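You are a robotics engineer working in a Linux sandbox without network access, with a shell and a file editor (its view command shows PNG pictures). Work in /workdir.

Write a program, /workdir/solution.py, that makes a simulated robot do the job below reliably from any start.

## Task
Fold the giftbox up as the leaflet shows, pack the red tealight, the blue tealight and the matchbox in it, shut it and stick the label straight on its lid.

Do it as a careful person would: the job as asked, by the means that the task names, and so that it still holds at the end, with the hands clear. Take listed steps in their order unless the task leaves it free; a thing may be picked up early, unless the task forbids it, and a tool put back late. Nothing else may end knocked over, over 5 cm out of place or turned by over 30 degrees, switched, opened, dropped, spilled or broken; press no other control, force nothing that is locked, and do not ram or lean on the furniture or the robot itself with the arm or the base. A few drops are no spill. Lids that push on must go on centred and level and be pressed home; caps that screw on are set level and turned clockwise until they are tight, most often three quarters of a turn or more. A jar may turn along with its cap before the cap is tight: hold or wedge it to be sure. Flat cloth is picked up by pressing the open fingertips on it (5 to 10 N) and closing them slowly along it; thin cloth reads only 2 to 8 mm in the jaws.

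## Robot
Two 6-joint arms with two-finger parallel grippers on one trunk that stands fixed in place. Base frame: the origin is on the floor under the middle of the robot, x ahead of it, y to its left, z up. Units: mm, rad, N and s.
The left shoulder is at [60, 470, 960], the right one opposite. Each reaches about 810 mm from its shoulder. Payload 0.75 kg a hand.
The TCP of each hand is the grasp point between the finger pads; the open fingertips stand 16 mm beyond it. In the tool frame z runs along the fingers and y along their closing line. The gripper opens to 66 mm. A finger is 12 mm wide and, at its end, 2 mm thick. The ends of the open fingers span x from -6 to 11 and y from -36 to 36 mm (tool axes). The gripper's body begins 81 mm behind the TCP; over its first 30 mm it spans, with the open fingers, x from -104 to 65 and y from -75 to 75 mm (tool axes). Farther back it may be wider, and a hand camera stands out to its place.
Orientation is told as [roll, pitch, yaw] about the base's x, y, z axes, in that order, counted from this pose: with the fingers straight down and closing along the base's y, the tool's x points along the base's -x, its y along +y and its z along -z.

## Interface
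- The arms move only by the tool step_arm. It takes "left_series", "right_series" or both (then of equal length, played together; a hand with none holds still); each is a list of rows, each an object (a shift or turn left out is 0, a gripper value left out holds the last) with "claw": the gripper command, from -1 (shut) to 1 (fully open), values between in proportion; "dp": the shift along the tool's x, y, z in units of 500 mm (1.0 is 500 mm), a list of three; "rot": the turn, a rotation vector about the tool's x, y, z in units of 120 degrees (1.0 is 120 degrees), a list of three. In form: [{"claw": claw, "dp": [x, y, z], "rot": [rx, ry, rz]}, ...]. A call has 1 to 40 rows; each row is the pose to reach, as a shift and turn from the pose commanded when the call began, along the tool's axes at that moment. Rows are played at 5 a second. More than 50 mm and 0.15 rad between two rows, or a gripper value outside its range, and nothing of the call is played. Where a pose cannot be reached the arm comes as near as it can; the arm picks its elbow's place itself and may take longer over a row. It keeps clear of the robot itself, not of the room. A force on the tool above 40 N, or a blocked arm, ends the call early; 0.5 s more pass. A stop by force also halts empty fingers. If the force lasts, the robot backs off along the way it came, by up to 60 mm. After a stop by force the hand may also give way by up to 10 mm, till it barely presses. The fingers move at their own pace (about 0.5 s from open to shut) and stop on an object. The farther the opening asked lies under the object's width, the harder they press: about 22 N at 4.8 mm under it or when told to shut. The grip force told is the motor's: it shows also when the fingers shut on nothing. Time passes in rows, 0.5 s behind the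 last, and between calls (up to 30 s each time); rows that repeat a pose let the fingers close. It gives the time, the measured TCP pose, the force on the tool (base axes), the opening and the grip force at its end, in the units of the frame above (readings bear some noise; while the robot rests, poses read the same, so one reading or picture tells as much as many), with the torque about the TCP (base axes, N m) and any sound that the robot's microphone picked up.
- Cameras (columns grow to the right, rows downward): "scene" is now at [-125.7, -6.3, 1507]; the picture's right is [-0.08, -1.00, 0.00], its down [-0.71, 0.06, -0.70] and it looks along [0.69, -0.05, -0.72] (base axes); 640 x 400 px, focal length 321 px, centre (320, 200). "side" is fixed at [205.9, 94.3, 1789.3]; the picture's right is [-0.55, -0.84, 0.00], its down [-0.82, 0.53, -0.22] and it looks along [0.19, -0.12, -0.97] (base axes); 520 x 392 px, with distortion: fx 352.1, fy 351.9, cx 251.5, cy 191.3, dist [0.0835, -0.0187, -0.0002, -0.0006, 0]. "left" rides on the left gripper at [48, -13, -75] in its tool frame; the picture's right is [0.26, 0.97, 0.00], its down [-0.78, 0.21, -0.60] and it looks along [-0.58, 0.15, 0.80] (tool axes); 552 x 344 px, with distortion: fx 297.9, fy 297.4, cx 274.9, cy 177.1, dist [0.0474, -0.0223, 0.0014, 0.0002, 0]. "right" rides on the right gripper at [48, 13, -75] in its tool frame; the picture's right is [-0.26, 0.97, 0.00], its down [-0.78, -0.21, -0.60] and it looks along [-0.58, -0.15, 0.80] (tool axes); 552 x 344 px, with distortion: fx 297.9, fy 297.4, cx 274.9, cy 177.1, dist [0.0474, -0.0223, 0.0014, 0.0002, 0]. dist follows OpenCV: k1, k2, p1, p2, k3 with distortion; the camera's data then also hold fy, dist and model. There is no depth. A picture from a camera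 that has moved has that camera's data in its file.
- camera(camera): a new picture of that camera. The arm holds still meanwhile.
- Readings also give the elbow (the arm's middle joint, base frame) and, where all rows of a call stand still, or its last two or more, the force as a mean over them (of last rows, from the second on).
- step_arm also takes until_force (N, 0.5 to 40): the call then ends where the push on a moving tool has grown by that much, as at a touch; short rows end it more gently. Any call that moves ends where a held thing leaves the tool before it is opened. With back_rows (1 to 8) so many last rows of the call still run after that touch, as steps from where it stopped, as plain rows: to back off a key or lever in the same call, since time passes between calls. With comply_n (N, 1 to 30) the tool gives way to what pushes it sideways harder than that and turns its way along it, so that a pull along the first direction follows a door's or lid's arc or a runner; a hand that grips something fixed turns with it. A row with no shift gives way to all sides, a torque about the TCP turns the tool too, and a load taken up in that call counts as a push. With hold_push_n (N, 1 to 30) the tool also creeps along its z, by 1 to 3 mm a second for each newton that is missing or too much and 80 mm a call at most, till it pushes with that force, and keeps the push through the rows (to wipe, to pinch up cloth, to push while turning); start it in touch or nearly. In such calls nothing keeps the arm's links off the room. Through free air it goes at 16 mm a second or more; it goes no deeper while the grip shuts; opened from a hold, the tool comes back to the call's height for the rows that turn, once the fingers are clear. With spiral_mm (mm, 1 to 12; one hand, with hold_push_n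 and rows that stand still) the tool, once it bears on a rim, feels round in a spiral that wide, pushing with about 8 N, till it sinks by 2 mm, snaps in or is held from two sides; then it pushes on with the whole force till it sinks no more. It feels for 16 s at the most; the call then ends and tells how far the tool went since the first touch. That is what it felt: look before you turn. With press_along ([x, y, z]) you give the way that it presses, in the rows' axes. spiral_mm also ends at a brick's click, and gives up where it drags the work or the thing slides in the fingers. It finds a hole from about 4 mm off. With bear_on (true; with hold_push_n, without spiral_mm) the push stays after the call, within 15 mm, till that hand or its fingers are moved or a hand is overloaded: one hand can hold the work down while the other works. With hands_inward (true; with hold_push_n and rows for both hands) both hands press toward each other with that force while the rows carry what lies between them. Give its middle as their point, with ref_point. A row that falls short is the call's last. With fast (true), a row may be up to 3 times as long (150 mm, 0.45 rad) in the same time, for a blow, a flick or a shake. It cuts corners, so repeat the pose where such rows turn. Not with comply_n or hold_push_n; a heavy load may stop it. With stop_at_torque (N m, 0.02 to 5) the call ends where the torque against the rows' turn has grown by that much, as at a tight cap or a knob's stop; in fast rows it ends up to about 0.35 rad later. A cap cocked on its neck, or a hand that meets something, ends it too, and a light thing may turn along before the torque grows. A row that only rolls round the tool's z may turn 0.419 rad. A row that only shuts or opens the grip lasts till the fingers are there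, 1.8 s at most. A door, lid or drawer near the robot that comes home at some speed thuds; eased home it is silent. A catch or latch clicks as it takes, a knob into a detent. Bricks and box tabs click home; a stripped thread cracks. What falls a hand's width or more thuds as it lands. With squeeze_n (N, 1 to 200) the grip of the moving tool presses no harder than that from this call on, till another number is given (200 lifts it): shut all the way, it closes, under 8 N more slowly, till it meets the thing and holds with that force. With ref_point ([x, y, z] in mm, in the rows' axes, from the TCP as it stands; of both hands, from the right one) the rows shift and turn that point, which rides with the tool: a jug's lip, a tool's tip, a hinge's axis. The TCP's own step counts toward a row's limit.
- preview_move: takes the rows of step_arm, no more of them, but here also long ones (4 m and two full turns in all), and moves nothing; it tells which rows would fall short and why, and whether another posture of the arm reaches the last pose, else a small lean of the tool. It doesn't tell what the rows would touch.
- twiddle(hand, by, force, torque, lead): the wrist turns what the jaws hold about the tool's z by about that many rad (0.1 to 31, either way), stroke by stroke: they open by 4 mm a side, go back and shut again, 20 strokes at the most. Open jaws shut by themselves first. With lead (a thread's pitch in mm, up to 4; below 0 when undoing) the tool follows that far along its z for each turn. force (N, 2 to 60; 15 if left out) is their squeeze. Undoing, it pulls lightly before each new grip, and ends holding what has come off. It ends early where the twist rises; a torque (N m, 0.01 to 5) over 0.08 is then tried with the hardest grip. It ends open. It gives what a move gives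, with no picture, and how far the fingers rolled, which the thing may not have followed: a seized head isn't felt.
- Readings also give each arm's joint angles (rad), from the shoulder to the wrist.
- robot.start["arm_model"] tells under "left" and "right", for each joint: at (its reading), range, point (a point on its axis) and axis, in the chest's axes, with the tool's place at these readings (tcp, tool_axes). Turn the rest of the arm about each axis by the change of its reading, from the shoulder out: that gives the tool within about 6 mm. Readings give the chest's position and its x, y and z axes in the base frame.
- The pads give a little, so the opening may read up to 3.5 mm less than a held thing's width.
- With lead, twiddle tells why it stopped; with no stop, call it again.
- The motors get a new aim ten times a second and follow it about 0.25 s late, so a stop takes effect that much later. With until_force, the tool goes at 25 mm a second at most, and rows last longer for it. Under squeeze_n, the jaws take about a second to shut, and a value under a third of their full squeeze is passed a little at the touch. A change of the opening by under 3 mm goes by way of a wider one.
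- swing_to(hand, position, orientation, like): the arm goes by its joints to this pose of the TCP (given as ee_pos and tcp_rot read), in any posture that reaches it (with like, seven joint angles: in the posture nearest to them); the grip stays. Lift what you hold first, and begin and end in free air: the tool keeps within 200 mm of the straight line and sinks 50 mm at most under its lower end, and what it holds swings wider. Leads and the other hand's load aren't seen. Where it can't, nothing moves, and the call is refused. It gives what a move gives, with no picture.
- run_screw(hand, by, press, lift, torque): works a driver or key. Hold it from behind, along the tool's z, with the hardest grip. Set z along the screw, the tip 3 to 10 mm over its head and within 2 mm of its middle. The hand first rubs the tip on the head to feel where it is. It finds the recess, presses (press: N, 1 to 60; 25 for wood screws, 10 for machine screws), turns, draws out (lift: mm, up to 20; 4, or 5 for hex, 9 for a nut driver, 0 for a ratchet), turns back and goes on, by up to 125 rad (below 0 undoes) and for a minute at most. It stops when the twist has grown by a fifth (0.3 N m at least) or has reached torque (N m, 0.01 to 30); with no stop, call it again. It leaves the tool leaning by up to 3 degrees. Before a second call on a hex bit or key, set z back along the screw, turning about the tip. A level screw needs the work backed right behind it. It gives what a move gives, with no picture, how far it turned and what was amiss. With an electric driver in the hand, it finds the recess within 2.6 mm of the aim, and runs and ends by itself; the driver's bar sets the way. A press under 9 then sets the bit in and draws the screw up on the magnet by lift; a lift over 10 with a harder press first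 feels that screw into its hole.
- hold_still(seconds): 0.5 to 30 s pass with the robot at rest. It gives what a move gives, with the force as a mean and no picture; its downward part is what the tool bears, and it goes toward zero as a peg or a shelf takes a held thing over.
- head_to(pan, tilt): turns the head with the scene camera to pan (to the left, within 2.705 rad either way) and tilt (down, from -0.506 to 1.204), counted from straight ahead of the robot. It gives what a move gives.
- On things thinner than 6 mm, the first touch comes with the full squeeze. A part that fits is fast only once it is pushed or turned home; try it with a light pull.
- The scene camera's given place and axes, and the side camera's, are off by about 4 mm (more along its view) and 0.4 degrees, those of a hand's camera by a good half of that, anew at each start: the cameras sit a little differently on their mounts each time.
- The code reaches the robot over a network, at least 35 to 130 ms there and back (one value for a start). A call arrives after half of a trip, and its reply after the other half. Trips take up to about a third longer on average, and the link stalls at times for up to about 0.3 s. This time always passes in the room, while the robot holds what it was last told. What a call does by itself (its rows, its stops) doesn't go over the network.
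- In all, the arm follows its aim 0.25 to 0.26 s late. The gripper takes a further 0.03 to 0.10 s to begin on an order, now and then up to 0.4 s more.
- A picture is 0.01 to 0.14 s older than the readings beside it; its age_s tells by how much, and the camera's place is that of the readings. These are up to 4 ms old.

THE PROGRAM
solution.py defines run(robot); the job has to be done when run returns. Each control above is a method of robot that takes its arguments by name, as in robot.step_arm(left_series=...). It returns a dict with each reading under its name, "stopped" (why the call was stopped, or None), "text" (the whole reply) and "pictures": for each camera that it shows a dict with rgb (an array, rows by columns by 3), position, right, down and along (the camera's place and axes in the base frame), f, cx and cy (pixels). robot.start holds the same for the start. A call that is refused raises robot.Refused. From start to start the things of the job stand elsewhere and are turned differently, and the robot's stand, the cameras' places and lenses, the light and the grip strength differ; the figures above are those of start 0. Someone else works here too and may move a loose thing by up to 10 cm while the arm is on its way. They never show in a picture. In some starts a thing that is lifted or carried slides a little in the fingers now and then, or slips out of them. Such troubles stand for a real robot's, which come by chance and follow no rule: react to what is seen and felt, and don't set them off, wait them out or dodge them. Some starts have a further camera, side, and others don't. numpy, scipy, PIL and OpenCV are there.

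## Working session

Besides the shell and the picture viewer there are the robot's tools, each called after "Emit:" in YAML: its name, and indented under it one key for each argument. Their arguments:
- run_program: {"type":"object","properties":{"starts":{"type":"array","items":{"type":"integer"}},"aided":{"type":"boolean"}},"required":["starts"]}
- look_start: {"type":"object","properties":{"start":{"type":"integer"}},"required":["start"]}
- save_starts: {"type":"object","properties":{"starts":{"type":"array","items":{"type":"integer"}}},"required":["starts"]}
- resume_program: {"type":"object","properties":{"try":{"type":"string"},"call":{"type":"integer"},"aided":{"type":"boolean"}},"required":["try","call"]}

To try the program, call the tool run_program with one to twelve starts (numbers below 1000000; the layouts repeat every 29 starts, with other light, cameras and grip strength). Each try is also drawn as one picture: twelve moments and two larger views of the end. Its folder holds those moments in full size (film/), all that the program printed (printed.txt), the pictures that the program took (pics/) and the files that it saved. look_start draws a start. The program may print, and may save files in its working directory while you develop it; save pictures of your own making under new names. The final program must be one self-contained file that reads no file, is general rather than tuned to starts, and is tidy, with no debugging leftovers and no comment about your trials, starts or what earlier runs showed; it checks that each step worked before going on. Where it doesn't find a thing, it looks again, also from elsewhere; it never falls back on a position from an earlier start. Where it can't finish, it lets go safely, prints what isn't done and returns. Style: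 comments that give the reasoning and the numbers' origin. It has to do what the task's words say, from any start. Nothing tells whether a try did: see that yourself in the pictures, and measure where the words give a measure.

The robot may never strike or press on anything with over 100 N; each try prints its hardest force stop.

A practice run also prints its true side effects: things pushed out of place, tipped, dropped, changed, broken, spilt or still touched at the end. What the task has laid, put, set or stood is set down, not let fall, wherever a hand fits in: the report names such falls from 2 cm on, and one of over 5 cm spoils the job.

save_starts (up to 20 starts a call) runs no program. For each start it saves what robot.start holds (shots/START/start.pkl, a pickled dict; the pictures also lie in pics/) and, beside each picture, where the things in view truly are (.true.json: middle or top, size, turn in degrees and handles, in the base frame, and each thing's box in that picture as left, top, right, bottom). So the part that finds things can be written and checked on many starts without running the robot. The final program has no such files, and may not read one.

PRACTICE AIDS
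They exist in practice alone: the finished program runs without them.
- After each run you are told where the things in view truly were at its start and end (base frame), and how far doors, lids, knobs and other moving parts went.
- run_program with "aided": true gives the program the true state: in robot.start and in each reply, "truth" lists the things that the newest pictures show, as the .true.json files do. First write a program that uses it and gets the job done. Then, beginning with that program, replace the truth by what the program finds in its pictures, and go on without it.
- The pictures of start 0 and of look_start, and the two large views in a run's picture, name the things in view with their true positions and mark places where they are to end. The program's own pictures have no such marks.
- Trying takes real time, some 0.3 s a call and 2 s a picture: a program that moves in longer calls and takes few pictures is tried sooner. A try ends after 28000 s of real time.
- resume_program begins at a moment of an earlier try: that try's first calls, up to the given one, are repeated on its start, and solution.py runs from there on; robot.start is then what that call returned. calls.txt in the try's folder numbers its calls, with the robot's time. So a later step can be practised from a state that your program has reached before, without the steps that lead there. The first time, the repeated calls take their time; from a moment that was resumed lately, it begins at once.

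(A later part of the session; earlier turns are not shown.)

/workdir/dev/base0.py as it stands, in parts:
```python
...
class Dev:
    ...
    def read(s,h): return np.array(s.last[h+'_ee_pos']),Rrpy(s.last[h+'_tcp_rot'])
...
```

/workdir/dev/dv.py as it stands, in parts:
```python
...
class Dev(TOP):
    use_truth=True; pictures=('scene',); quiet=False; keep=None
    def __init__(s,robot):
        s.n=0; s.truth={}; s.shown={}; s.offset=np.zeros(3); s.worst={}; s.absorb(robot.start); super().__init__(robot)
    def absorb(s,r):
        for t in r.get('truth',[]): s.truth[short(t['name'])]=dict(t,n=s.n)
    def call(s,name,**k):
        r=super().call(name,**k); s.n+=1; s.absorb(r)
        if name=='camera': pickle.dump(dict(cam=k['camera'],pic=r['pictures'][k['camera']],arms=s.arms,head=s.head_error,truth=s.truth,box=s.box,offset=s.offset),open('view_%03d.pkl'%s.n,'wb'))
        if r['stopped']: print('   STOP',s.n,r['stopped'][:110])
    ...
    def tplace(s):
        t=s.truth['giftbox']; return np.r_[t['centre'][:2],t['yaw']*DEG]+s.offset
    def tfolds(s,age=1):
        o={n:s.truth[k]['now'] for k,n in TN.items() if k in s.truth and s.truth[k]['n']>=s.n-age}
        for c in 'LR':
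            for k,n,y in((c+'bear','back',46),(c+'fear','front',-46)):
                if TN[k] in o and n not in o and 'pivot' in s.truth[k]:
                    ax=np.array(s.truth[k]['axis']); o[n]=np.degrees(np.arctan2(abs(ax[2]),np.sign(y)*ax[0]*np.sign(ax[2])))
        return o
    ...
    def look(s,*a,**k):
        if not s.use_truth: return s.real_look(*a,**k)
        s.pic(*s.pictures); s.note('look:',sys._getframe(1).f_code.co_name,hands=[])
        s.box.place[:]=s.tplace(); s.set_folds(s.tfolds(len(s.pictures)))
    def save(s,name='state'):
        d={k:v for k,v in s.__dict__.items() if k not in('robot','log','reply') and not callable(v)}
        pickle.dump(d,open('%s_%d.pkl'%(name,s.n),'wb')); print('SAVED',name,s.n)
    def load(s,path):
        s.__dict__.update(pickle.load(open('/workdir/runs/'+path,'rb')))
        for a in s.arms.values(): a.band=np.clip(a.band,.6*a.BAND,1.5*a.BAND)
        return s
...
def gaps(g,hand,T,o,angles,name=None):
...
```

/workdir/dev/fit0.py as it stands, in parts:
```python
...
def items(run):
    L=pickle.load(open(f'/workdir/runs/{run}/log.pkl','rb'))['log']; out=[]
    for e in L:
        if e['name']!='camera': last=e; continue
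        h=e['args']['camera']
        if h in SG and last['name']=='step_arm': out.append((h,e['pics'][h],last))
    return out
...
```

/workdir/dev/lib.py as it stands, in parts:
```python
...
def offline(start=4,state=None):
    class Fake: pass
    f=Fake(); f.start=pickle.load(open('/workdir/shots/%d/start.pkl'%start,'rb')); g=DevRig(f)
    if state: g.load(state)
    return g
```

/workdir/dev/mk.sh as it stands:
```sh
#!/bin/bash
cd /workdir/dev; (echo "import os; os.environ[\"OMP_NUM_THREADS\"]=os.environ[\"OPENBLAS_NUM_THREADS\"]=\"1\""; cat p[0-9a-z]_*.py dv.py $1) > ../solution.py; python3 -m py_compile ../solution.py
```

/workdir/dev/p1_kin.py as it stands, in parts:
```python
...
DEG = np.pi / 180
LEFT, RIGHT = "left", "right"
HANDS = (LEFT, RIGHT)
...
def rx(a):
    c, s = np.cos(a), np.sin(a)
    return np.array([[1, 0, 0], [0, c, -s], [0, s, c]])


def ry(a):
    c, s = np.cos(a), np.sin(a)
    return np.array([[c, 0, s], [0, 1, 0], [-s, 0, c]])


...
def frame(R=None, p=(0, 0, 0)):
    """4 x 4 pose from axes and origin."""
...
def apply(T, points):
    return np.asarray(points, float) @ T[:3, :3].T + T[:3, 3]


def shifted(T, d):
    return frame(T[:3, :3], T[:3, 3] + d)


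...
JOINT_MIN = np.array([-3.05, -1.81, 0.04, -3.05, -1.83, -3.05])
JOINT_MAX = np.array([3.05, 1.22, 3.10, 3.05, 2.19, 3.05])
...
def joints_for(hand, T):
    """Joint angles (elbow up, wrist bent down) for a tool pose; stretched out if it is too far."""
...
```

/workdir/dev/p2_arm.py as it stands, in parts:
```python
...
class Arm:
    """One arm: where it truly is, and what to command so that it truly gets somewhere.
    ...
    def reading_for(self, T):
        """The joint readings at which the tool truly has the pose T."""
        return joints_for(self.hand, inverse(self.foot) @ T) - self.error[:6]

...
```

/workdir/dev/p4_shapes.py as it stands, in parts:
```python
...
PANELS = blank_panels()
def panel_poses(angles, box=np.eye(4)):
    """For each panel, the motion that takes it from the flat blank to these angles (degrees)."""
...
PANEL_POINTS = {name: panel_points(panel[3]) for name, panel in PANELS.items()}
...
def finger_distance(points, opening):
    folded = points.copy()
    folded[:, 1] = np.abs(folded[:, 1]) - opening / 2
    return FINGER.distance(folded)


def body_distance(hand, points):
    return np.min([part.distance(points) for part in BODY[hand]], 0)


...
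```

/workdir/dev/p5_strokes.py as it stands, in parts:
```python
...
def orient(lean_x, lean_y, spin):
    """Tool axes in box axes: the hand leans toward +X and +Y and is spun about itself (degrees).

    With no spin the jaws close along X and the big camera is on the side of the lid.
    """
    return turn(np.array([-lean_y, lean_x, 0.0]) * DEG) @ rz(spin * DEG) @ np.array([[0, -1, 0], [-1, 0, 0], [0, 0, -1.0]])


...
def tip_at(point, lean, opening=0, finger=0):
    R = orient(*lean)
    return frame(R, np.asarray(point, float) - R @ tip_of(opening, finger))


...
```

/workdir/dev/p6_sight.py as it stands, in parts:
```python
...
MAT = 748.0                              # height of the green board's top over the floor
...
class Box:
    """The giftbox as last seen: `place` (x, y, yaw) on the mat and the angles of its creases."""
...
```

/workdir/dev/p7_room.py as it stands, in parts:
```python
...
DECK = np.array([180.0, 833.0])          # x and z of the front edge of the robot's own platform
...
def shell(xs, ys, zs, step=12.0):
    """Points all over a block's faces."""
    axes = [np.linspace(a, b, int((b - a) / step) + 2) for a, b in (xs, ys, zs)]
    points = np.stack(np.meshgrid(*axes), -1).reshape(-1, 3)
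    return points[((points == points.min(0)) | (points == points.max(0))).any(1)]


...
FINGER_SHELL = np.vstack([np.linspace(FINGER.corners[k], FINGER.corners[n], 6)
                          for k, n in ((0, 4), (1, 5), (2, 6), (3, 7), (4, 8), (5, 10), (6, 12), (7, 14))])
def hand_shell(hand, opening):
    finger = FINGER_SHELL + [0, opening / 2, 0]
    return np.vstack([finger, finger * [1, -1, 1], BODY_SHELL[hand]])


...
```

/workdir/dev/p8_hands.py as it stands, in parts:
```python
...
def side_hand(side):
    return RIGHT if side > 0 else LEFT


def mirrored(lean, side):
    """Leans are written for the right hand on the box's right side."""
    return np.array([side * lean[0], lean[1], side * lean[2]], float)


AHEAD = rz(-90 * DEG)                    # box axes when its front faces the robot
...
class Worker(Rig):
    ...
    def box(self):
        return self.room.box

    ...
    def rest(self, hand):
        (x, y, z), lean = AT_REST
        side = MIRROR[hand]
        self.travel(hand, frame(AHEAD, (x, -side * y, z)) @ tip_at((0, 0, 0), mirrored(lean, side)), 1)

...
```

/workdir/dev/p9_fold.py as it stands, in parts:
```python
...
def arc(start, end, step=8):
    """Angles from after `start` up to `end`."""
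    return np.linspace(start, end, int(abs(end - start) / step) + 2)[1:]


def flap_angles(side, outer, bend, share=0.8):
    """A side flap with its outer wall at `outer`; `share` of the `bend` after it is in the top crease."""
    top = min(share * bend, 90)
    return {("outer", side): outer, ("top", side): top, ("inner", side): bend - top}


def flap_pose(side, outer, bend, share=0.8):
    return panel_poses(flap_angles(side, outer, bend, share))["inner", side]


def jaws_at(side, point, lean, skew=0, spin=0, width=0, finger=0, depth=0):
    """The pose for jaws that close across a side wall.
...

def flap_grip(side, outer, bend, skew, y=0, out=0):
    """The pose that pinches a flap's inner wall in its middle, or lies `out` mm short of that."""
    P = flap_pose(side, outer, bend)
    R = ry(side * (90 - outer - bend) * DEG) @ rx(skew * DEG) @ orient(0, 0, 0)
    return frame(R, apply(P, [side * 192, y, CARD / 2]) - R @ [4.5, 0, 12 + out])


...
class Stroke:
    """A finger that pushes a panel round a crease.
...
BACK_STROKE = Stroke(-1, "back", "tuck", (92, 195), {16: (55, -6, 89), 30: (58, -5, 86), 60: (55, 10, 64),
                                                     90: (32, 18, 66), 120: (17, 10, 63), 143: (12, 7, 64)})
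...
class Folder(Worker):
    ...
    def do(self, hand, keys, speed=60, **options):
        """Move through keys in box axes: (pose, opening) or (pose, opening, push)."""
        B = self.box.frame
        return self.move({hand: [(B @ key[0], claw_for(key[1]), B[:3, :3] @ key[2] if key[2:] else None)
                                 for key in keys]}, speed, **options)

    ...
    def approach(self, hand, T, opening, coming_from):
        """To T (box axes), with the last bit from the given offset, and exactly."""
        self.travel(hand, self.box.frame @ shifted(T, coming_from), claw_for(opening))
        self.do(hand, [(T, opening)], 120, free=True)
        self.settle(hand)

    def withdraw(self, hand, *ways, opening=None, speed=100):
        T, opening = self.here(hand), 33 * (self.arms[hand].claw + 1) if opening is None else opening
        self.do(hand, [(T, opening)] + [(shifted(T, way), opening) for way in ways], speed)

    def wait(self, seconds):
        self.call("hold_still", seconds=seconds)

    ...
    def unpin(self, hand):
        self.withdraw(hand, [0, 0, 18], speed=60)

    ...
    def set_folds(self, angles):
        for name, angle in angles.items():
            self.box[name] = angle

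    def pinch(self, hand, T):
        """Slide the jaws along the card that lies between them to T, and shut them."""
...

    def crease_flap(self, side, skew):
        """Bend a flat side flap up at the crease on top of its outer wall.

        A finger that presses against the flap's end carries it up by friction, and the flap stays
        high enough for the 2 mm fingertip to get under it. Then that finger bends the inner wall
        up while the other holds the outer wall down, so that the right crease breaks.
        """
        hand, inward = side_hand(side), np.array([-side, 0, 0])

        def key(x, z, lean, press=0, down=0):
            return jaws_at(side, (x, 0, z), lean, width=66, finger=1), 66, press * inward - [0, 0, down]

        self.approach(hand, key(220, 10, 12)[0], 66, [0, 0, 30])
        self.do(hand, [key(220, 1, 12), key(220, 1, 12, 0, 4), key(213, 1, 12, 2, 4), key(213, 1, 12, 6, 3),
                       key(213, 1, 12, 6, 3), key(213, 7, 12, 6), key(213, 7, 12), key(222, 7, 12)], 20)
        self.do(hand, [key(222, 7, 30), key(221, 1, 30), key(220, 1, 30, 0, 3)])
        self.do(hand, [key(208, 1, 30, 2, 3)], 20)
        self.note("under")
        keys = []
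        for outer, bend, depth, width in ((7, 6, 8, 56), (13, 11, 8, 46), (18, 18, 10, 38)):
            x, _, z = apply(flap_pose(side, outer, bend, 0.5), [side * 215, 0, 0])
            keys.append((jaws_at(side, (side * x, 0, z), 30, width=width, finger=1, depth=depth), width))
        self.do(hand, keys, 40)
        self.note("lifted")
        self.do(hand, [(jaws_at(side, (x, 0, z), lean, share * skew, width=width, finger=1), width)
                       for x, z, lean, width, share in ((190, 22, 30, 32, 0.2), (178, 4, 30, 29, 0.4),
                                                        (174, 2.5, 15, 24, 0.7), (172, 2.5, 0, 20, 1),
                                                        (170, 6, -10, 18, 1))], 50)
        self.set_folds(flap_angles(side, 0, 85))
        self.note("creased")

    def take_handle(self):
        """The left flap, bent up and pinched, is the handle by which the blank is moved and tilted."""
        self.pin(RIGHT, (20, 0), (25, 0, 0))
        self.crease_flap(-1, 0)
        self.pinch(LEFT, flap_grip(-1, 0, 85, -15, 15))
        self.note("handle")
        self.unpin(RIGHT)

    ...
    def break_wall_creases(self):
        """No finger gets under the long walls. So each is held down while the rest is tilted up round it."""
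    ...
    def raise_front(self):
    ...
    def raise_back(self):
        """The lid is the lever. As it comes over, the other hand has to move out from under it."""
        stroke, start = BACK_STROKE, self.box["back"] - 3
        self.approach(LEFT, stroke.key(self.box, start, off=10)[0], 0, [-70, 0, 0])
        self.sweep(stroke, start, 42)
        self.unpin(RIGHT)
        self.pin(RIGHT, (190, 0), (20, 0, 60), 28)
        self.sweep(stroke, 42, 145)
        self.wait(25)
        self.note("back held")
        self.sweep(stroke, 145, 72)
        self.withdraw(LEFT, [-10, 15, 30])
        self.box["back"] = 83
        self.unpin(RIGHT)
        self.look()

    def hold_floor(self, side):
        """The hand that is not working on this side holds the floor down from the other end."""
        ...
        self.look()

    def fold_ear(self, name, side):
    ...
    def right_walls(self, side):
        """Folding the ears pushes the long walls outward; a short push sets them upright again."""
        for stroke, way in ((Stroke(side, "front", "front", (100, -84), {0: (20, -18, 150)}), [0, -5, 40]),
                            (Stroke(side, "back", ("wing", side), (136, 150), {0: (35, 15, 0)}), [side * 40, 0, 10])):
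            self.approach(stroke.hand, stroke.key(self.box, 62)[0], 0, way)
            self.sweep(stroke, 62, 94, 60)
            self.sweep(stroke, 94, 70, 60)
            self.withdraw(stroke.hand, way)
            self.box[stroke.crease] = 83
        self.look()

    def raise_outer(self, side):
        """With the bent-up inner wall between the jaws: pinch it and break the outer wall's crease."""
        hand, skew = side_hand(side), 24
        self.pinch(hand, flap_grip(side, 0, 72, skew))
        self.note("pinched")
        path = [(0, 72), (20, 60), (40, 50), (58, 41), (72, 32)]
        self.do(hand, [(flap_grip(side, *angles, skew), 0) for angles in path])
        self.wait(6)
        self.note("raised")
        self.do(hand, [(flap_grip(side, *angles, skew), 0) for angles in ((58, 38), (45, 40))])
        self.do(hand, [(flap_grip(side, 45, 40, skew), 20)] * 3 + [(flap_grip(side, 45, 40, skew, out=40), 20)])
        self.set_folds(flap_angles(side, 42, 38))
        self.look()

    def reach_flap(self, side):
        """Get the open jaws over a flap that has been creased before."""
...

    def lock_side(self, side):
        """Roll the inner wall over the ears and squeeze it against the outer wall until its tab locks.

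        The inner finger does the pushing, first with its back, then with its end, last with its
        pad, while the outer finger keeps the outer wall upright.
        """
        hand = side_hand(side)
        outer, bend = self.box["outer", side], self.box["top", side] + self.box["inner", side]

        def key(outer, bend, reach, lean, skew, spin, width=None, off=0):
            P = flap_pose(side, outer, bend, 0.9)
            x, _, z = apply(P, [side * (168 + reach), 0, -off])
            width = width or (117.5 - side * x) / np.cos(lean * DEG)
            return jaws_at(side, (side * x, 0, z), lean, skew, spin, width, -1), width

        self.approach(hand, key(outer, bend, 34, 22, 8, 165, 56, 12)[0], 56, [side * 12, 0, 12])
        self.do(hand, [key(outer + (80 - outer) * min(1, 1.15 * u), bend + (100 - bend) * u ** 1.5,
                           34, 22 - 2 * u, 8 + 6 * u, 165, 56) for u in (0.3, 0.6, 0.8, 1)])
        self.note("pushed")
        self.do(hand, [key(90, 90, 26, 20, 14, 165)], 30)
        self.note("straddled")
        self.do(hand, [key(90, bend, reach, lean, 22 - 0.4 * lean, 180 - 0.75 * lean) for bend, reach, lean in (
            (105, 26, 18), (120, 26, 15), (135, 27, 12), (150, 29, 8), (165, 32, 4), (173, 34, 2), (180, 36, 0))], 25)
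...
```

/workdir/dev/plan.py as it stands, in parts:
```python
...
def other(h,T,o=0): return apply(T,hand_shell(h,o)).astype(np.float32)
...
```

```bash
cd /workdir; head -60 runs/070_start13/printed.txt | cut -c1-200
```

```text
54 under t87 l e[-4.4  2.3 -0.3] F[-6 -5  6] o65.8  | Lin 2, Lout 2, Ltop 2
55 lifted t89 l e[-0.8 -0.7 -0.7] F[-1 -1 -3] o38.0  | Lin 8, Lout 18, Ltop 9
56 creased t94 l e[-1.   1.6  1.5] F[-4 -3  2] o18.4  | Lin 20, Lout 4, Ltop 65
59 handle t98 l e[ 0.7  1.  -0.1] F[4 5 0] o1.0  | Lin 17, Lout 9, Ltop 59
SAVED state 60
61 dragged t101 l e[0.9 0.5 1.8] F[ 3  5 -3] o1.0  | box off [0.  1.6 0. ] t0
64 look: run t101 l e[0.9 0.5 1.8] F[ 3  5 -3] o1.0  | box off [0.  1.6 1. ] t0
72 front tilt t120 l e[-0.2 -0.5  0.4] F[ 2  2 -3] o1.0  | Lin 14, Lout 14, box off [ -1.4 -17.   -1. ] t52, f 52
78 look: break_wall_creases t126 l e[-1.4 -0.6 -0. ] F[-2 -4  2] o1.0  | Lin 16, Lout 9, box off [-2.1 -3.  -1. ] t1, f 27
87 back tilt t157 l e[ 1.5  0.8 -0.6] F[-1 -4 -1] o0.6  | Lout 17, Ltop 53, b 60, box off [ 0.1 23.   1. ] t61
93 look: break_wall_creases t164 l e[-0.1  0.3 -0.2] F[0 1 1] o0.6  | Lout 8, Ltop 60, b 35, box off [-1.  0.  1.] t1
104 look: break_wall_creases t175 l e[0.6 0.2 2.2] F[ 0 -1 -3] o65.9  | Lin 8, Lout 6, Ltop 33, b 29
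SAVED state 104
111 front held t212 l e[ 2.6 -1.3  0.7] F[-3 -5  4] o34.5  | Lfear -8, Lout 3, Rfear -8, f 141
116 look: raise_front t217 l e[1.7 0.7 0.1] F[ 0  1 -4] o34.2  | Lfear -0, Rfear -1, f 84
130 back held t268 l e[-0.3 -2.7 -2.8] F[-1  0  1] o0.1  | b 37, box off [ 1. -2.  0.] t0, lid 2
136 look: raise_back t275 r e[ 1.9 -0.   0.5] F[ 0  1 -4] o0.0  | box off [1. 1. 0.] t21, lid -0
SAVED state 136
143 look: hold_floor t286 r e[-0.6 -0.6  1.5] F[ 4 -3 21] o0.0  | b 26, box off [-1.1 -4.   0. ] t0
   STOP 146 stopped in row 2 (left hand): the force on the tool passed its limit at 40 N (the readings are from after the 
154 look: fold_ear t316 l e[ 0.1 -2.1  0.6] F[ 3  3 -3] o0.0  | Lbear 21, b 28, box off [59.9 -5.4 -1. ] t0
166 look: fold_ear t344 l e[0.2 0.  1.6] F[ 4  3 -2] o0.0  | Lfear 83, box off [ 5.  4. -1.] t0, f 77
SAVED state 166
178 look: hold_floor t360 l e[ 0.  -0.7 -0.2] F[ 0 -3 17] o0.0  | Lfear 79, box off [17.9  9.2 -1. ] t0, f 81
   STOP 179 stopped in row 19 (right hand): the force on the tool passed its limit at 40 N (the readings are from after th
   STOP 180 stopped in row 3 (right hand): the force on the tool passed its limit at 57 N (the readings are from after the
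   STOP 182 stopped in row 4 (right hand): the force on the tool passed its limit at 67 N (the readings are from after the
188 look: fold_ear t386 r e[ 0.5 -1.3 -1.7] F[-3  4 -2] o0.0  | 
202 look: fold_ear t416 r e[ 0.5 -0.3  0.4] F[-4  3 -2] o0.0  | Rfear 19, b 27, box off [-48.3   9.6  10. ] t0
SAVED state 202
219 look: right_walls t440 r e[ 2.1  1.3 -0.1] F[-3 12 -1] o0.0  | box off [-4.2  5.7  4. ] t0, f 78
SAVED state 219
225 under t451 r e[ 4.3  5.8 18.3] F[ 10 -23  28] o65.8  | box off [-13.3  -0.1  -2. ] t0
226 lifted t453 r e[-0.5  2.3  1.7] F[ 0  0 -3] o38.4  | box off [-13.3  -0.1  -2. ] t0
   STOP 227 stopped in row 6 (right hand): the force on the tool passed its limit at 50 N (the readings are from after the
227 creased t455 r e[0. 0. 0.] F[ 1 -5  0] o28.3  | box off [-13.3  -0.1  -2. ] t0
231 pinched t465 r e[ 0.3 -0.3  0.4] F[ 0  1 -1] o0.0  | box off [-13.3  -0.1  -2. ] t0
233 raised t475 r e[-1.6  0.3  0.5] F[ 4 -4  1] o0.0  | box off [-13.3  -0.1  -2. ] t0
238 look: raise_outer t479 r e[0.4 2.  2.1] F[-3  5 -2] o20.1  | box off [-13.3  -0.1  -2. ] t0
SAVED state 238
   STOP 239 stopped in row 31 (right hand): the force on the tool passed its limit at 40 N (the readings are from after th
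   TEXT 239 right hand out of reach, approached as far as the arm can: row 31 (row 31: joint 6 at its end (1 is at the shoulder); short by 8.0 mm and 0.017 rad)
   STOP 240 stopped in row 4 (right hand): the force on the tool passed its limit at 40 N (the readings are from after the
   TEXT 240 right hand out of reach, approached as far as the arm can: row 4 (row 4: joint 6 at its end (1 is at the shoulder); short by 11.0 mm and 0.017 rad)
242 pushed t491 r e[ 1.6  1.2 -0.4] F[ 4 -4  1] o55.7  | box off [0. 0. 0.] t1
243 straddled t492 r e[1.  0.4 0.1] F[ 3 -4  1] o34.9  | box off [0. 0. 0.] t1
244 down t499 r e[2.2 9.8 8.6] F[ 7 -3  8] o6.6  | 
245 squeezed t502 r e[1.7 9.4 8.2] F[ 2  2 10] o0.0  | 
250 look: lock_side t506 r e[ 0.7  1.7 -0.4] F[-4  4 -2] o19.8  | f 76
SAVED state 250
260 look: hold_floor t519 r e[-0.5  0.6  1.1] F[ 3 -2 21] o0.0  | box off [ 6.9 -1.3  2. ] t0
SAVED state 260
   TEXT 263 left hand out of reach, approached as far as the arm can: row 5 (row 5: the arm can't take that pose from this posture; short by 6.0 mm and 0.052 rad)
   TEXT 264 left hand out of reach, approached as far as the arm can: row 4 (row 4: the arm can't take that pose from this posture; short by 8.0 mm and 0.087 rad)
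   TEXT 266 left hand out of reach, approached as far as the arm can: row 1 (row 1: the arm can't take that pose from this posture; short by 6.0 mm and 0.052 rad)
266 pinched t527 l e[0. 0. 0.] F[0 1 1] o9.9  | Lout 7, Ltop 39
   TEXT 267 left hand out of reach, approached as far as the arm can: row 1 (row 1: the arm can't take that pose from this posture; short by 7.0 mm and 0.052 rad)
268 raised t535 l e[ 0.2 -0.  -0. ] F[1 0 0] o0.8  | Lin 16, Ltop 43
273 look: raise_outer t541 l e[ 0.1 -2.6 -4.9] F[ 4  2 -2] o19.8  | Lbear 35, Lin 7, Lout 33, Ltop 32
280 pushed t556 l e[10.6 -1.1 10.6] F[ 1 -1  6] o55.0  | Lbear 19, Lin 22, Lout -0, Ltop 116
```

```bash
cd /workdir/dev; sed -i 's#sorted(glob.glob(./workdir/dev/p\[0-9\]\*_\*.py.))+\[./workdir/dev/devlib.py.\]#sorted(glob.glob("/workdir/dev/p[0-9a-z]_*.py"))+["/workdir/dev/dv.py"]#; s/g=DevRig(f)/g=Dev(f)/' lib.py; head -2 lib.py
cat > dry.py <<'EOF'
exec(open('/workdir/dev/lib.py').read())
class Dry(Dev):
    """kinematic dry run: worst strain and gaps by step"""
    def call(s,name,**k): return s.reply
    def swing(s,h,T): s.arms[h].goal=T; s.arms[h].adrift=False
    def settle(s,*a,**k): pass
    def look(s,*a,**k): pass
    def note(s,*a,**k): pass
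    def play(s,paths,*a,**k):
        f=sys._getframe(1); names=[]
        while f: names.append((f.f_code.co_name,f.f_lineno)); f=f.f_back
        step=[n for n in names if n[0] not in('move','do','sweep','approach','withdraw','travel','pin','unpin','pinch','tilt','<module>','dry','script','rest','<lambda>')]
        tag='%s:%d'%step[0] if step else 'top'
        trav=any(n[0]=='travel' for n in names)
        for h,path in paths.items():
            for T,c,_ in path[::2]+path[-1:]:
                G=gaps(s,h,T,33*(c+1),s.box.angles)
                for n,d in G.items():
                    if n in PANELS and not (trav or s.boxgaps): continue
                    if n=='mat': continue
                    if d<(5 if n=='strain' else 4 if n in PANELS else s.limit):
                        k=(tag,h[0],n); s.worst[k]=min(s.worst.get(k,99),d)
            a=s.arms[h]; a.goal,a.claw,a.push=path[-1]; a.q=a.reading_for(a.goal)
def dry(script,x,y,limit=10,boxgaps=False,feeder=305):
    class Fake: pass
    f=Fake(); f.start=pickle.load(open('/workdir/shots/4/start.pkl','rb')); g=Dry(f); g.limit=limit; g.boxgaps=boxgaps
    g.room.box=Box((x,y,-90*DEG))
    for a in g.arms.values(): a.adrift=False
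    g.room.solids['feeder']=apply(frame(AHEAD,(x+54,y-feeder-60,MAT)),np.vstack([shell((-60,60),(-7,111),(0,75)),shell((-38,38),(-31,0),(70,77))]))
    for h in HANDS: g.rest(h)
    g.worst={}; script(g)
    print((x,y),'; '.join('%s %s %s %.0f'%(*k,d) for k,d in g.worst.items()))
    return g
EOF
cat > t.py <<'EOF'
exec(open('/workdir/dev/dry.py').read())
def script(g):
    g.take_handle(); g.break_wall_creases(); g.raise_front(); g.raise_back()
    for side in(-1,1):
        g.hold_floor(side); g.fold_ear('back ear',side); g.fold_ear('front ear',side)
        if side<0: g.unpin(RIGHT)
    g.right_walls(1); g.crease_flap(1,22); g.raise_outer(1); g.lock_side(1); g.unpin(LEFT); g.hold_floor(-1); g.reach_flap(-1); g.raise_outer(-1); g.lock_side(-1)
for x,y in((385,-61),(385,77),(440,77)): dry(script,x,y)
EOF
time OMP_NUM_THREADS=1 python3 t.py; grep -n "" p9_fold.py | sed -n '1p'; cat p[1-8]_*.py | wc -l
```

```text
import glob,os
for _f in sorted(glob.glob("/workdir/dev/p[0-9a-z]_*.py"))+["/workdir/dev/dv.py"]: exec(compile(open(_f).read(),_f,'exec'))
(385, -61) raise_front:204 l deck 5; raise_back:217 l strain 2; raise_back:218 l strain 4; fold_ear:238 l deck 6; fold_ear:238 r feeder 2; fold_ear:238 r deck 6; right_walls:250 r strain -9; right_walls:251 r strain -8; right_walls:252 r strain -7; right_walls:253 r strain -7; crease_flap:139 r feeder 10; crease_flap:148 r strain 0; raise_outer:260 r strain -12; raise_outer:263 r strain -12; lock_side:295 r strain -1; lock_side:296 r strain 2; reach_flap:278 l strain -5; raise_outer:260 l strain -5; raise_outer:263 l strain 2
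(385, 77) raise_front:204 l deck 5; fold_ear:238 l deck 6; fold_ear:238 r feeder 2; fold_ear:238 r deck 6; crease_flap:139 r feeder 10; raise_outer:260 r strain 4; raise_outer:263 r strain 4; reach_flap:278 l strain -8; raise_outer:260 l strain -28; raise_outer:263 l strain -28; lock_side:295 l strain -5; lock_side:296 l strain -2
(440, 77) take_handle:157 r strain 2; take_handle:161 r strain 2; break_wall_creases:185 r strain -10; break_wall_creases:192 r strain -10; break_wall_creases:196 r strain 0; raise_back:217 l strain 0; raise_back:218 l strain 2; raise_back:219 r strain 0; fold_ear:238 r feeder 2; fold_ear:238 r strain 4; right_walls:250 r strain -118; right_walls:251 r strain -66; right_walls:252 r strain -6; right_walls:253 r strain -6; crease_flap:139 r feeder 10; reach_flap:278 l strain -5; raise_outer:260 l strain -7; raise_outer:263 l strain -7; lock_side:295 l strain -3; lock_side:296 l strain 0
1:
991
real	1m1.100s
user	1m0.878s
sys	0m0.080s
```

```bash
cd /workdir/dev; cat > opt.py <<'EOF'
exec(open('/workdir/dev/lib.py').read())
import itertools
WP=((385,-61),(385,77),(415,77))
ARMS={h:Arm(h) for h in HANDS}
FEED=apply(frame(None,(365,54,0)),np.vstack([shell((-60,60),(-7,111),(0,75)),shell((-38,38),(-31,0),(70,77))]))
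def jmargin(hand,T):
    q=joints_for(hand,T); m=np.r_[q-JOINT_MIN,JOINT_MAX-q,q[4]-0.12,2.75-q[2],2.4-abs(q[3])]; k=m.argmin()
    return m[k]/DEG,(['lo%d'%i for i in range(1,7)]+['hi%d'%i for i in range(1,7)]+['sing','str','q4'])[k]
_C={}
def cloud(angles):
    key=tuple(sorted((str(k),round(float(v),1)) for k,v in angles.items()))
    if key not in _C:
        P=panel_poses(angles); _C[key]={n:apply(P[n],PANEL_POINTS[n]) for n in P}
    return _C[key]
def judge(items,wp=WP,other=None):
    """items: (hand,T,opening,angles,touching). returns worst joint margin (deg), worst gap"""
    J=(99,''); G=(99,'')
    for k,(hand,T,o,angles,touching) in enumerate(items):
        for x,y in wp:
            W=frame(AHEAD,(x,y,MAT))@T; m,w=jmargin(hand,W); J=min(J,(round(m),w,k,(x,y)))
        pts=apply(frame(AHEAD,(385,0,MAT))@T,hand_shell(hand,o)); G=min(G,(round(np.max(pts[:,::2]-DECK,axis=1).min()-10),'deck',k),(round(pts[len(FINGER_SHELL)*2:,2].min()-MAT),'mat',k))
        C=dict(cloud(angles),feeder=FEED)
        if other is not None: C['other']=other(k) if callable(other) else other
        for n,p in C.items():
            p=((p-T[:3,3])@T[:3,:3]).astype(np.float32); p=p[(np.abs(p-[-20,0,-100])<[125,110,150]).all(1)]
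            if len(p): G=min(G,(round(float(min(body_distance(hand,p).min(),99 if n in touching else finger_distance(p,o).min()))-1),str(n),k))
    return J,G
def search(make,grid,top=6,jw=1.0,**k):
    out=[]
    for p in itertools.product(*grid):
        J,G=judge(make(*p),**k); out.append((min(J[0]*jw,G[0],25)+.02*(J[0]+G[0]),p,J,G))
    out.sort(key=lambda r:-r[0])
    for r in out[:top]: print(r[1:])
def pinned(side,spot=(72,8),lean=(0,-20,180)):
    h=side_hand(side); return apply(tip_at((side*spot[0],spot[1],4),mirrored(lean,side)),hand_shell(h,0))
UP={'front':86,'back':86,**{(n,s):88 for n in('front ear','back ear') for s in(-1,1)}}
EOF
cat > t.py <<'EOF'
exec(open('/workdir/dev/opt.py').read())
def fg(side,outer,bend,skew,y,spin):
    P=flap_pose(side,outer,bend); R=ry(side*(90-outer-bend)*DEG)@rx(skew*DEG)@orient(0,0,side*spin)
    return frame(R,apply(P,[side*192,y,1])-R@[4.5,0,12])
side_of=lambda s:[(n,s) for n in('outer','top','inner')]
def raise_(skew,y,spin):
    return [(side_hand(s),fg(s,o,b,skew,y,spin),10,{**UP,**flap_angles(s,o,b)},side_of(s)) for s in(-1,1) for o,b in((0,72),(40,50),(72,32))]
print('raise'); search(raise_,[(-5,0,5,10,15),(-10,-20,-28),(180,)])
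def crease(skew,y):
    s=1; return [(RIGHT,jaws_at(s,(x,y,z),l,skew*k,180,w,1),w,{**UP,**flap_angles(s,0,60)},side_of(s)) for x,z,l,w,k in((220,1,12,66,0),(222,1,30,66,0),(208,1,30,66,0),(190,22,30,32,.2),(174,2.5,15,24,.7),(170,6,-10,18,1))]
print('crease'); search(crease,[(0,5,10,15),(-10,-20,-28)])
def lock(skew0,skew1,y,spin0,l0):
    out=[]
    for s in(-1,1):
        def key(outer,bend,reach,lean,skew,spin,width=None,off=0):
            x,_,z=apply(flap_pose(s,outer,bend,.9),[s*(168+reach),0,-off]); width=width or (117.5-s*x)/np.cos(lean*DEG)
            return side_hand(s),jaws_at(s,(s*x,y,z),lean,skew,spin,width,-1),width,{**UP,**flap_angles(s,outer,bend,.9)},side_of(s)+[('front ear',s),('back ear',s)]
        out+=[key(40,40,34,l0,skew0,spin0,56,12),key(80,100,34,l0,(skew0+skew1)/2,spin0,56),key(90,135,27,12,(skew0+3*skew1)/4,(spin0+180)/2),key(90,180,36,0,skew1,180)]
    return out
print('now',judge(lock(8,22,0,165,22))); search(lock,[(-5,0,8),(10,16,22),(0,-12),(165,180),(16,22)])
def nf(x,lx,ly,sp):
    S=[Stroke(s,'front','front',(x,-84),{0:(lx,ly,sp)}) for s in(1,)]; b=Box((0,0,0))
    for n,a in UP.items(): b[n]=a
    return [(s.hand,s.key(b,a)[0],0,{**UP,'front':a},['front']) for s in S for a in(62,94)]
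print('nudge front'); search(nf,[(85,100),(0,10,20,35),(-25,-15,-8),(30,90,120,150,180)],other=pinned(-1))
def nb(x,lx,ly,sp):
    S=[Stroke(s,'back',('wing',s),(x,150),{0:(lx,ly,sp)}) for s in(1,)]; b=Box((0,0,0))
    for n,a in UP.items(): b[n]=a
    return [(s.hand,s.key(b,a)[0],0,{**UP,'back':a},[('wing',1)]) for s in S for a in(62,94)]
print('nudge back'); search(nb,[(136,),(25,35,45,55),(-15,-5,5,15),(-30,0,30,60,90)],other=pinned(-1))
EOF
time OMP_NUM_THREADS=1 python3 t.py
```

```text
raise
((15, -28, 180), (-2, 'hi6', 0, (415, 77)), (17, "('front ear', -1)", 2))
((15, -20, 180), (-3, 'hi6', 0, (415, 77)), (18, "('front ear', -1)", 2))
((15, -10, 180), (-4, 'hi6', 0, (415, 77)), (22, 'tuck', 2))
((-5, -28, 180), (-4, 'lo6', 0, (385, 77)), (13, 'tuck', 2))
((-5, -20, 180), (-4, 'lo6', 0, (385, 77)), (5, 'tuck', 2))
((0, -10, 180), (-4, 'lo6', 0, (385, 77)), (3, 'tuck', 2))
crease
((10, -28), (-4, 'hi6', 2, (415, 77)), (7, "('front ear', 1)", 5))
((15, -28), (-4, 'hi6', 2, (415, 77)), (7, "('front ear', 1)", 5))
((0, -20), (-5, 'lo6', 3, (385, 77)), (7, "('front ear', 1)", 5))
((0, -28), (-5, 'hi6', 3, (385, 77)), (7, "('front ear', 1)", 5))
((5, -20), (-5, 'hi6', 3, (385, 77)), (7, "('front ear', 1)", 5))
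((5, -28), (-5, 'hi6', 3, (385, 77)), (7, "('front ear', 1)", 5))
now ((-1, 'lo6', 0, (385, 77)), (9, 'floor', 3))
((8, 10, -12, 165, 16), (16, 'lo6', 0, (415, 77)), (9, 'floor', 3))
((0, 10, -12, 165, 16), (15, 'lo6', 0, (415, 77)), (9, 'floor', 3))
((8, 16, 0, 165, 16), (14, 'sing', 1, (385, 77)), (9, "('wing', -1)", 2))
((-5, 22, 0, 165, 16), (13, 'sing', 2, (385, 77)), (9, 'floor', 3))
((0, 22, 0, 165, 16), (12, 'sing', 2, (385, 77)), (9, 'floor', 3))
((8, 22, 0, 165, 16), (10, 'sing', 1, (385, 77)), (9, 'floor', 3))
nudge front
((85, 0, -15, 30), (24, 'hi2', 1, (415, 77)), (18, 'tuck', 1))
((85, 10, -8, 120), (20, 'sing', 0, (385, -61)), (17, "('front ear', 1)", 0))
((85, 10, -15, 90), (16, 'sing', 0, (385, -61)), (16, "('front ear', 1)", 0))
((85, 0, -8, 180), (23, 'hi2', 1, (415, 77)), (15, 'other', 0))
((85, 10, -8, 90), (21, 'sing', 0, (385, -61)), (15, "('front ear', 1)", 0))
((85, 10, -8, 180), (20, 'sing', 0, (385, -61)), (15, "('front ear', 1)", 0))
nudge back
((136, 55, -15, 60), (26, 'hi2', 0, (415, 77)), (25, 'lid', 1))
((136, 45, -5, 30), (24, 'hi2', 0, (415, 77)), (25, 'lid', 1))
((136, 45, -5, 60), (24, 'hi2', 0, (415, 77)), (23, 'lid', 1))
((136, 45, -5, 0), (23, 'hi2', 0, (415, 77)), (23, 'lid', 1))
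((136, 55, -5, 0), (23, 'hi2', 0, (415, 77)), (23, 'lid', 1))
((136, 25, -15, 30), (22, 'hi2', 0, (415, 77)), (27, 'tuck', 0))
real	0m1.707s
user	0m1.564s
sys	0m0.061s
```

```bash
cd /workdir/dev; cat > t.py <<'EOF'
exec(open('/workdir/dev/opt.py').read())
def fg(side,outer,bend,skew,y,spin):
    P=flap_pose(side,outer,bend); R=ry(side*(90-outer-bend)*DEG)@rx(skew*DEG)@orient(0,0,side*spin)
    return frame(R,apply(P,[side*192,y,1])-R@[4.5,0,12])
side_of=lambda s:[(n,s) for n in('outer','top','inner')]
def raise_(skew,y,spin,b0):
    return [(side_hand(s),fg(s,o,b,skew,y,spin),10,{**UP,**flap_angles(s,o,b)},side_of(s)) for s in(-1,1) for o,b in((0,b0),(40,55),(72,32))]
print('raise'); search(raise_,[(0,5,10,15,20,24),(-20,-28),(0,180),(82,90)],jw=1.2)
def crease(skew,y):
    s=1; return [(RIGHT,jaws_at(s,(x,y,z),l,skew*k,0,w,1),w,{**UP,**flap_angles(s,0,60)},side_of(s)+[('front ear',1)]) for x,z,l,w,k in((220,1,12,66,0),(222,1,30,66,0),(208,1,30,66,0),(190,22,30,32,0),(178,4,30,29,.2),(174,2.5,15,24,.5),(172,2.5,0,20,.9),(170,6,-10,18,1))]
print('crease'); search(crease,[(5,10,15,20,24),(0,-10,-20,-28)])
EOF
time OMP_NUM_THREADS=1 python3 t.py
```

```text
raise
((24, -20, 0, 90), (16, 'sing', 0, (385, 77)), (20, "('front ear', -1)", 2))
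((20, -20, 0, 90), (18, 'sing', 0, (385, 77)), (19, 'tuck', 1))
((20, -20, 180, 90), (17, 'sing', 0, (385, 77)), (19, "('front ear', -1)", 2))
((10, -28, 180, 90), (21, 'hi2', 5, (415, 77)), (18, "('front ear', -1)", 2))
((10, -20, 180, 90), (20, 'hi2', 5, (415, 77)), (18, "('front ear', -1)", 2))
((15, -20, 180, 90), (20, 'sing', 0, (385, 77)), (18, "('front ear', -1)", 2))
crease
((24, -28), (7, 'sing', 5, (385, -61)), (7, 'front', 7))
((20, -28), (9, 'sing', 5, (385, -61)), (6, 'tuck', 7))
((24, -20), (7, 'sing', 5, (385, -61)), (6, 'front', 7))
((20, -20), (10, 'sing', 5, (385, -61)), (3, 'tuck', 7))
((24, -10), (8, 'sing', 5, (385, -61)), (2, 'tuck', 7))
((15, -20), (14, 'sing', 5, (385, -61)), (0, "('wing', 1)", 7))
real	0m0.832s
user	0m0.767s
sys	0m0.056s
```

```bash
cd /workdir/dev; cat > t.py <<'EOF'
exec(open('/workdir/dev/opt.py').read())
side_of=lambda s:[(n,s) for n in('outer','top','inner')]
def crease(skew,y,l1,k1):
    s=1; return [(RIGHT,jaws_at(s,(x,y,z),l,skew*k,0,w,1),w,{**UP,**flap_angles(s,0,60)},side_of(s)+[('front ear',1)]) for x,z,l,w,k in((220,1,12,66,0),(222,1,30,66,0),(208,1,30,66,0),(190,22,30,32,0),(178,4,30,29,0),(174,2.5,15,24,k1),(172,3,l1,20,1))]
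print('crease'); search(crease,[(10,14,17,20,24),(-10,-20,-26),(0,),(0,.3,.6)],jw=1.2)
def reach(skew,y,spin,l):
    out=[]
    for s in(-1,1):
        x,_,z=apply(flap_pose(s,3,38),[s*215,0,0]); out.append((side_hand(s),jaws_at(s,(s*x+8,y,z-10),l,skew,spin,44,1),44,{**UP,**flap_angles(s,3,38)},side_of(s)))
    return out
print('reach'); search(reach,[(0,5,10),(-20,),(160,170,180),(0,6,12,18)],top=10)
EOF
time OMP_NUM_THREADS=1 python3 t.py
```

```text
crease
((17, -26, 0, 0.3), (17, 'sing', 5, (385, -61)), (14, "('wing', 1)", 6))
((20, -26, 0, 0.3), (15, 'sing', 5, (385, -61)), (14, 'feeder', 1))
((24, -26, 0, 0.3), (14, 'sing', 5, (385, -61)), (14, 'feeder', 1))
((17, -26, 0, 0), (18, 'sing', 6, (385, -61)), (13, "('wing', 1)", 5))
((20, -26, 0, 0), (17, 'sing', 6, (385, -61)), (13, "('wing', 1)", 5))
((24, -26, 0, 0), (16, 'sing', 6, (385, -61)), (13, "('wing', 1)", 5))
reach
((5, -20, 180, 0), (29, 'sing', 0, (385, 77)), (39, "('front ear', -1)", 0))
((0, -20, 180, 0), (26, 'lo6', 0, (415, 77)), (39, "('front ear', -1)", 0))
((0, -20, 170, 0), (30, 'hi2', 1, (415, 77)), (25, 'lid', 1))
((5, -20, 170, 0), (29, 'sing', 0, (385, 77)), (26, 'lid', 1))
((0, -20, 170, 6), (27, 'lo6', 0, (415, 77)), (26, "('wing', -1)", 0))
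((5, -20, 170, 6), (25, 'sing', 0, (385, 77)), (27, "('wing', -1)", 0))
((10, -20, 170, 0), (24, 'sing', 0, (385, 77)), (32, 'lid', 0))
((10, -20, 180, 0), (23, 'sing', 0, (385, 77)), (38, "('front ear', -1)", 0))
((5, -20, 180, 6), (21, 'lo6', 0, (415, 77)), (44, "('front ear', -1)", 0))
((10, -20, 160, 0), (24, 'sing', 0, (385, 77)), (19, "('wing', 1)", 1))
real	0m0.:00s
user	0m0.784s
sys	0m0.027s
```

```bash
cd /workdir/dev; python3 - <<'EOF'
import re
s=open('p9_fold.py').read()
def rep(a,b):
    global s
    assert s.count(a)==1,(a,s.count(a)); s=s.replace(a,b)
rep('''def flap_grip(side, outer, bend, skew, y=0, out=0):''','''def flap_end(side, outer, bend, share=0.8):
    """How far out and how high the end of a side flap is."""
    x, _, z = apply(flap_pose(side, outer, bend, share), [side * 215, 0, 0])
    return side * x, z


def flap_grip(side, outer, bend, skew, y, spin=0, out=0):''')
rep('''rx(skew * DEG) @ orient(0, 0, 0)
    return frame(R, apply(P, [side * 192''','''rx(skew * DEG) @ orient(0, 0, spin)
    return frame(R, apply(P, [side * 192''')
rep("def crease_flap(self, side, skew):","def crease_flap(self, side, y=0, skew=0):")
rep("return jaws_at(side, (x, 0, z), lean, width=66","return jaws_at(side, (x, y, z), lean, width=66")
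rep('''            x, _, z = apply(flap_pose(side, outer, bend, 0.5), [side * 215, 0, 0])
            keys.append((jaws_at(side, (side * x, 0, z), 30,''','''            x, z = flap_end(side, outer, bend, 0.5)
            keys.append((jaws_at(side, (x, y, z), 30,''')
rep('''(jaws_at(side, (x, 0, z), lean, share * skew, width=width, finger=1), width)
                       for x, z, lean, width, share in ((190, 22, 30, 32, 0.2), (178, 4, 30, 29, 0.4),
                                                        (174, 2.5, 15, 24, 0.7), (172, 2.5, 0, 20, 1),
                                                        (170, 6, -10, 18, 1))], 50)
        self.set_folds(flap_angles(side, 0, 85))''','''(jaws_at(side, (x, y, z), lean, share * skew, width=width, finger=1), width)
                       for x, z, lean, width, share in ((190, 22, 30, 32, 0), (178, 4, 30, 29, 0),
                                                        (174, 2.5, 15, 24, 0.3), (171, 2.5, 0, 20, 1))], 50)
        self.set_folds(flap_angles(side, 0, 80))''')
rep("self.crease_flap(-1, 0)","self.crease_flap(-1)")
rep('''stroke, start = BACK_STROKE, self.box["back"] - 3''','''stroke, start = BACK_STROKE, 18''')
rep('''(100, -84), {0: (20, -18, 150)})''','''(85, -84), {0: (0, -15, 30)})''')
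rep("{0: (35, 15, 0)}","{0: (45, -5, 30)}")
a=s.index("    def raise_outer"); b=s.index("    def lock_side")
s=s[:a]+'''    def crease_right_flap(self):
        self.crease_flap(1, -24, 17)
        self.wait(10)
        self.withdraw(RIGHT, [10, -8, 30], [20, -15, 60])
        self.set_folds(flap_angles(1, 0, 40))
        self.look()

    def raise_outer(self, side):
        """Push the creased inner wall upright, pinch it, and with it break the outer wall's crease."""
        hand, bend = side_hand(side), self.box["top", side] + self.box["inner", side]

        def pad(outer, bend, width):
            # The pad is too grippy to slide on the flap's end, so it follows the end's arc.
            x, z = flap_end(side, outer, bend)
            return jaws_at(side, (x, -20, z), 3, 10, 180, width, 1, 10), width

        def grip(outer, bend, opening=0, out=0):
            return flap_grip(side, outer, bend, 10, -20, 180, out), opening

        self.approach(hand, shifted(pad(self.box["outer", side], bend, 40)[0], [side * 8, 0, 0]), 40, [0, 0, 25])
        self.do(hand, [pad(self.box["outer", side], bend, 40)] + [pad(3, angle, 24) for angle in arc(bend, 82)], 50)
        self.note("upright")
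        self.pinch(hand, grip(3, 85)[0])
        self.note("pinched")
        self.do(hand, [grip(20, 70), grip(40, 55), grip(58, 44), grip(72, 34)])
        self.wait(6)
        self.note("raised")
        self.do(hand, [grip(58, 40), grip(45, 43)] + [grip(45, 43, 24)] * 3 + [grip(45, 43, 24, 40)])
        self.set_folds(flap_angles(side, 42, 40))
        self.look()

'''+s[b:]
rep('''        def key(outer, bend, reach, lean, skew, spin, width=None, off=0):
            P = flap_pose(side, outer, bend, 0.9)
            x, _, z = apply(P, [side * (168 + reach), 0, -off])
            width = width or (117.5 - side * x) / np.cos(lean * DEG)
            return jaws_at(side, (side * x, 0, z), lean, skew, spin, width, -1), width

        self.approach(hand, key(outer, bend, 34, 22, 8, 165, 56, 12)[0], 56, [side * 12, 0, 12])
        self.do(hand, [key(outer + (80 - outer) * min(1, 1.15 * u), bend + (100 - bend) * u ** 1.5,
                           34, 22 - 2 * u, 8 + 6 * u, 165, 56) for u in (0.3, 0.6, 0.8, 1)])
        self.note("pushed")
        self.do(hand, [key(90, 90, 26, 20, 14, 165)], 30)
        self.note("straddled")
        self.do(hand, [key(90, bend, reach, lean, 22 - 0.4 * lean, 180 - 0.75 * lean) for bend, reach, lean in (''','''        def key(outer, bend, reach, lean, width=None, off=0):
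            x, _, z = apply(flap_pose(side, outer, bend, 0.9), [side * (168 + reach), 0, -off])
            width = width or (117.5 - side * x) / np.cos(lean * DEG)
            return jaws_at(side, (side * x, -10, z), lean, 13 - 0.25 * lean, 180 - lean, width, -1), width

        self.approach(hand, key(outer, bend, 34, 20, 56, 14)[0], 56, [side * 12, 0, 12])
        self.do(hand, [key(outer + (80 - outer) * min(1, 1.15 * u), bend + (100 - bend) * u ** 1.5, 34, 20, 56)
                       for u in (0.3, 0.6, 0.8, 1)])
        self.note("pushed")
        self.do(hand, [key(90, 90, 26, 20)], 30)
        self.note("straddled")
        self.do(hand, [key(90, bend, reach, lean) for bend, reach, lean in (''')
open('p9_fold.py','w').write(s)
s=open('dv.py').read()
rep('''        s.box.place[:]=s.tplace(); s.set_folds(s.tfolds(len(s.pictures)))''','''        F=s.tfolds(len(s.pictures)+3); bad={n:round(a) for n,a in F.items() if abs(a-s.box[n])>s.tol and (n in('front','back','lid') or 'ear' in n[0] or n[0]=='outer')}
        far=np.abs(s.tplace()-s.box.place)[:2].max()>15
        s.box.place[:]=s.tplace(); s.set_folds(F)
        if bad or far: print('BAD',bad); s.save(); raise SystemExit''')
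rep("use_truth=True;","tol=22; use_truth=True;")
open('dv.py','w').write(s)
EOF
cat > f1.py <<'EOF'
def run(robot):
    g=Dev(robot).load('070_start13/state_104.pkl'); g.pictures=('scene','left','right')
    g.raise_front(); g.raise_back(); g.save()
    for side in(-1,1):
        g.hold_floor(side)
        g.fold_ear('back ear',side); g.fold_ear('front ear',side); g.save()
        if side<0: g.unpin(RIGHT)
    g.right_walls(1); g.save()
    g.crease_right_flap(); g.save(); g.raise_outer(1); g.save()
    g.lock_side(1); g.save()
    g.unpin(LEFT); g.hold_floor(-1); g.save()
    g.raise_outer(-1); g.lock_side(-1); g.save()
EOF
./mk.sh f1.py
```

```text
(no output)
```

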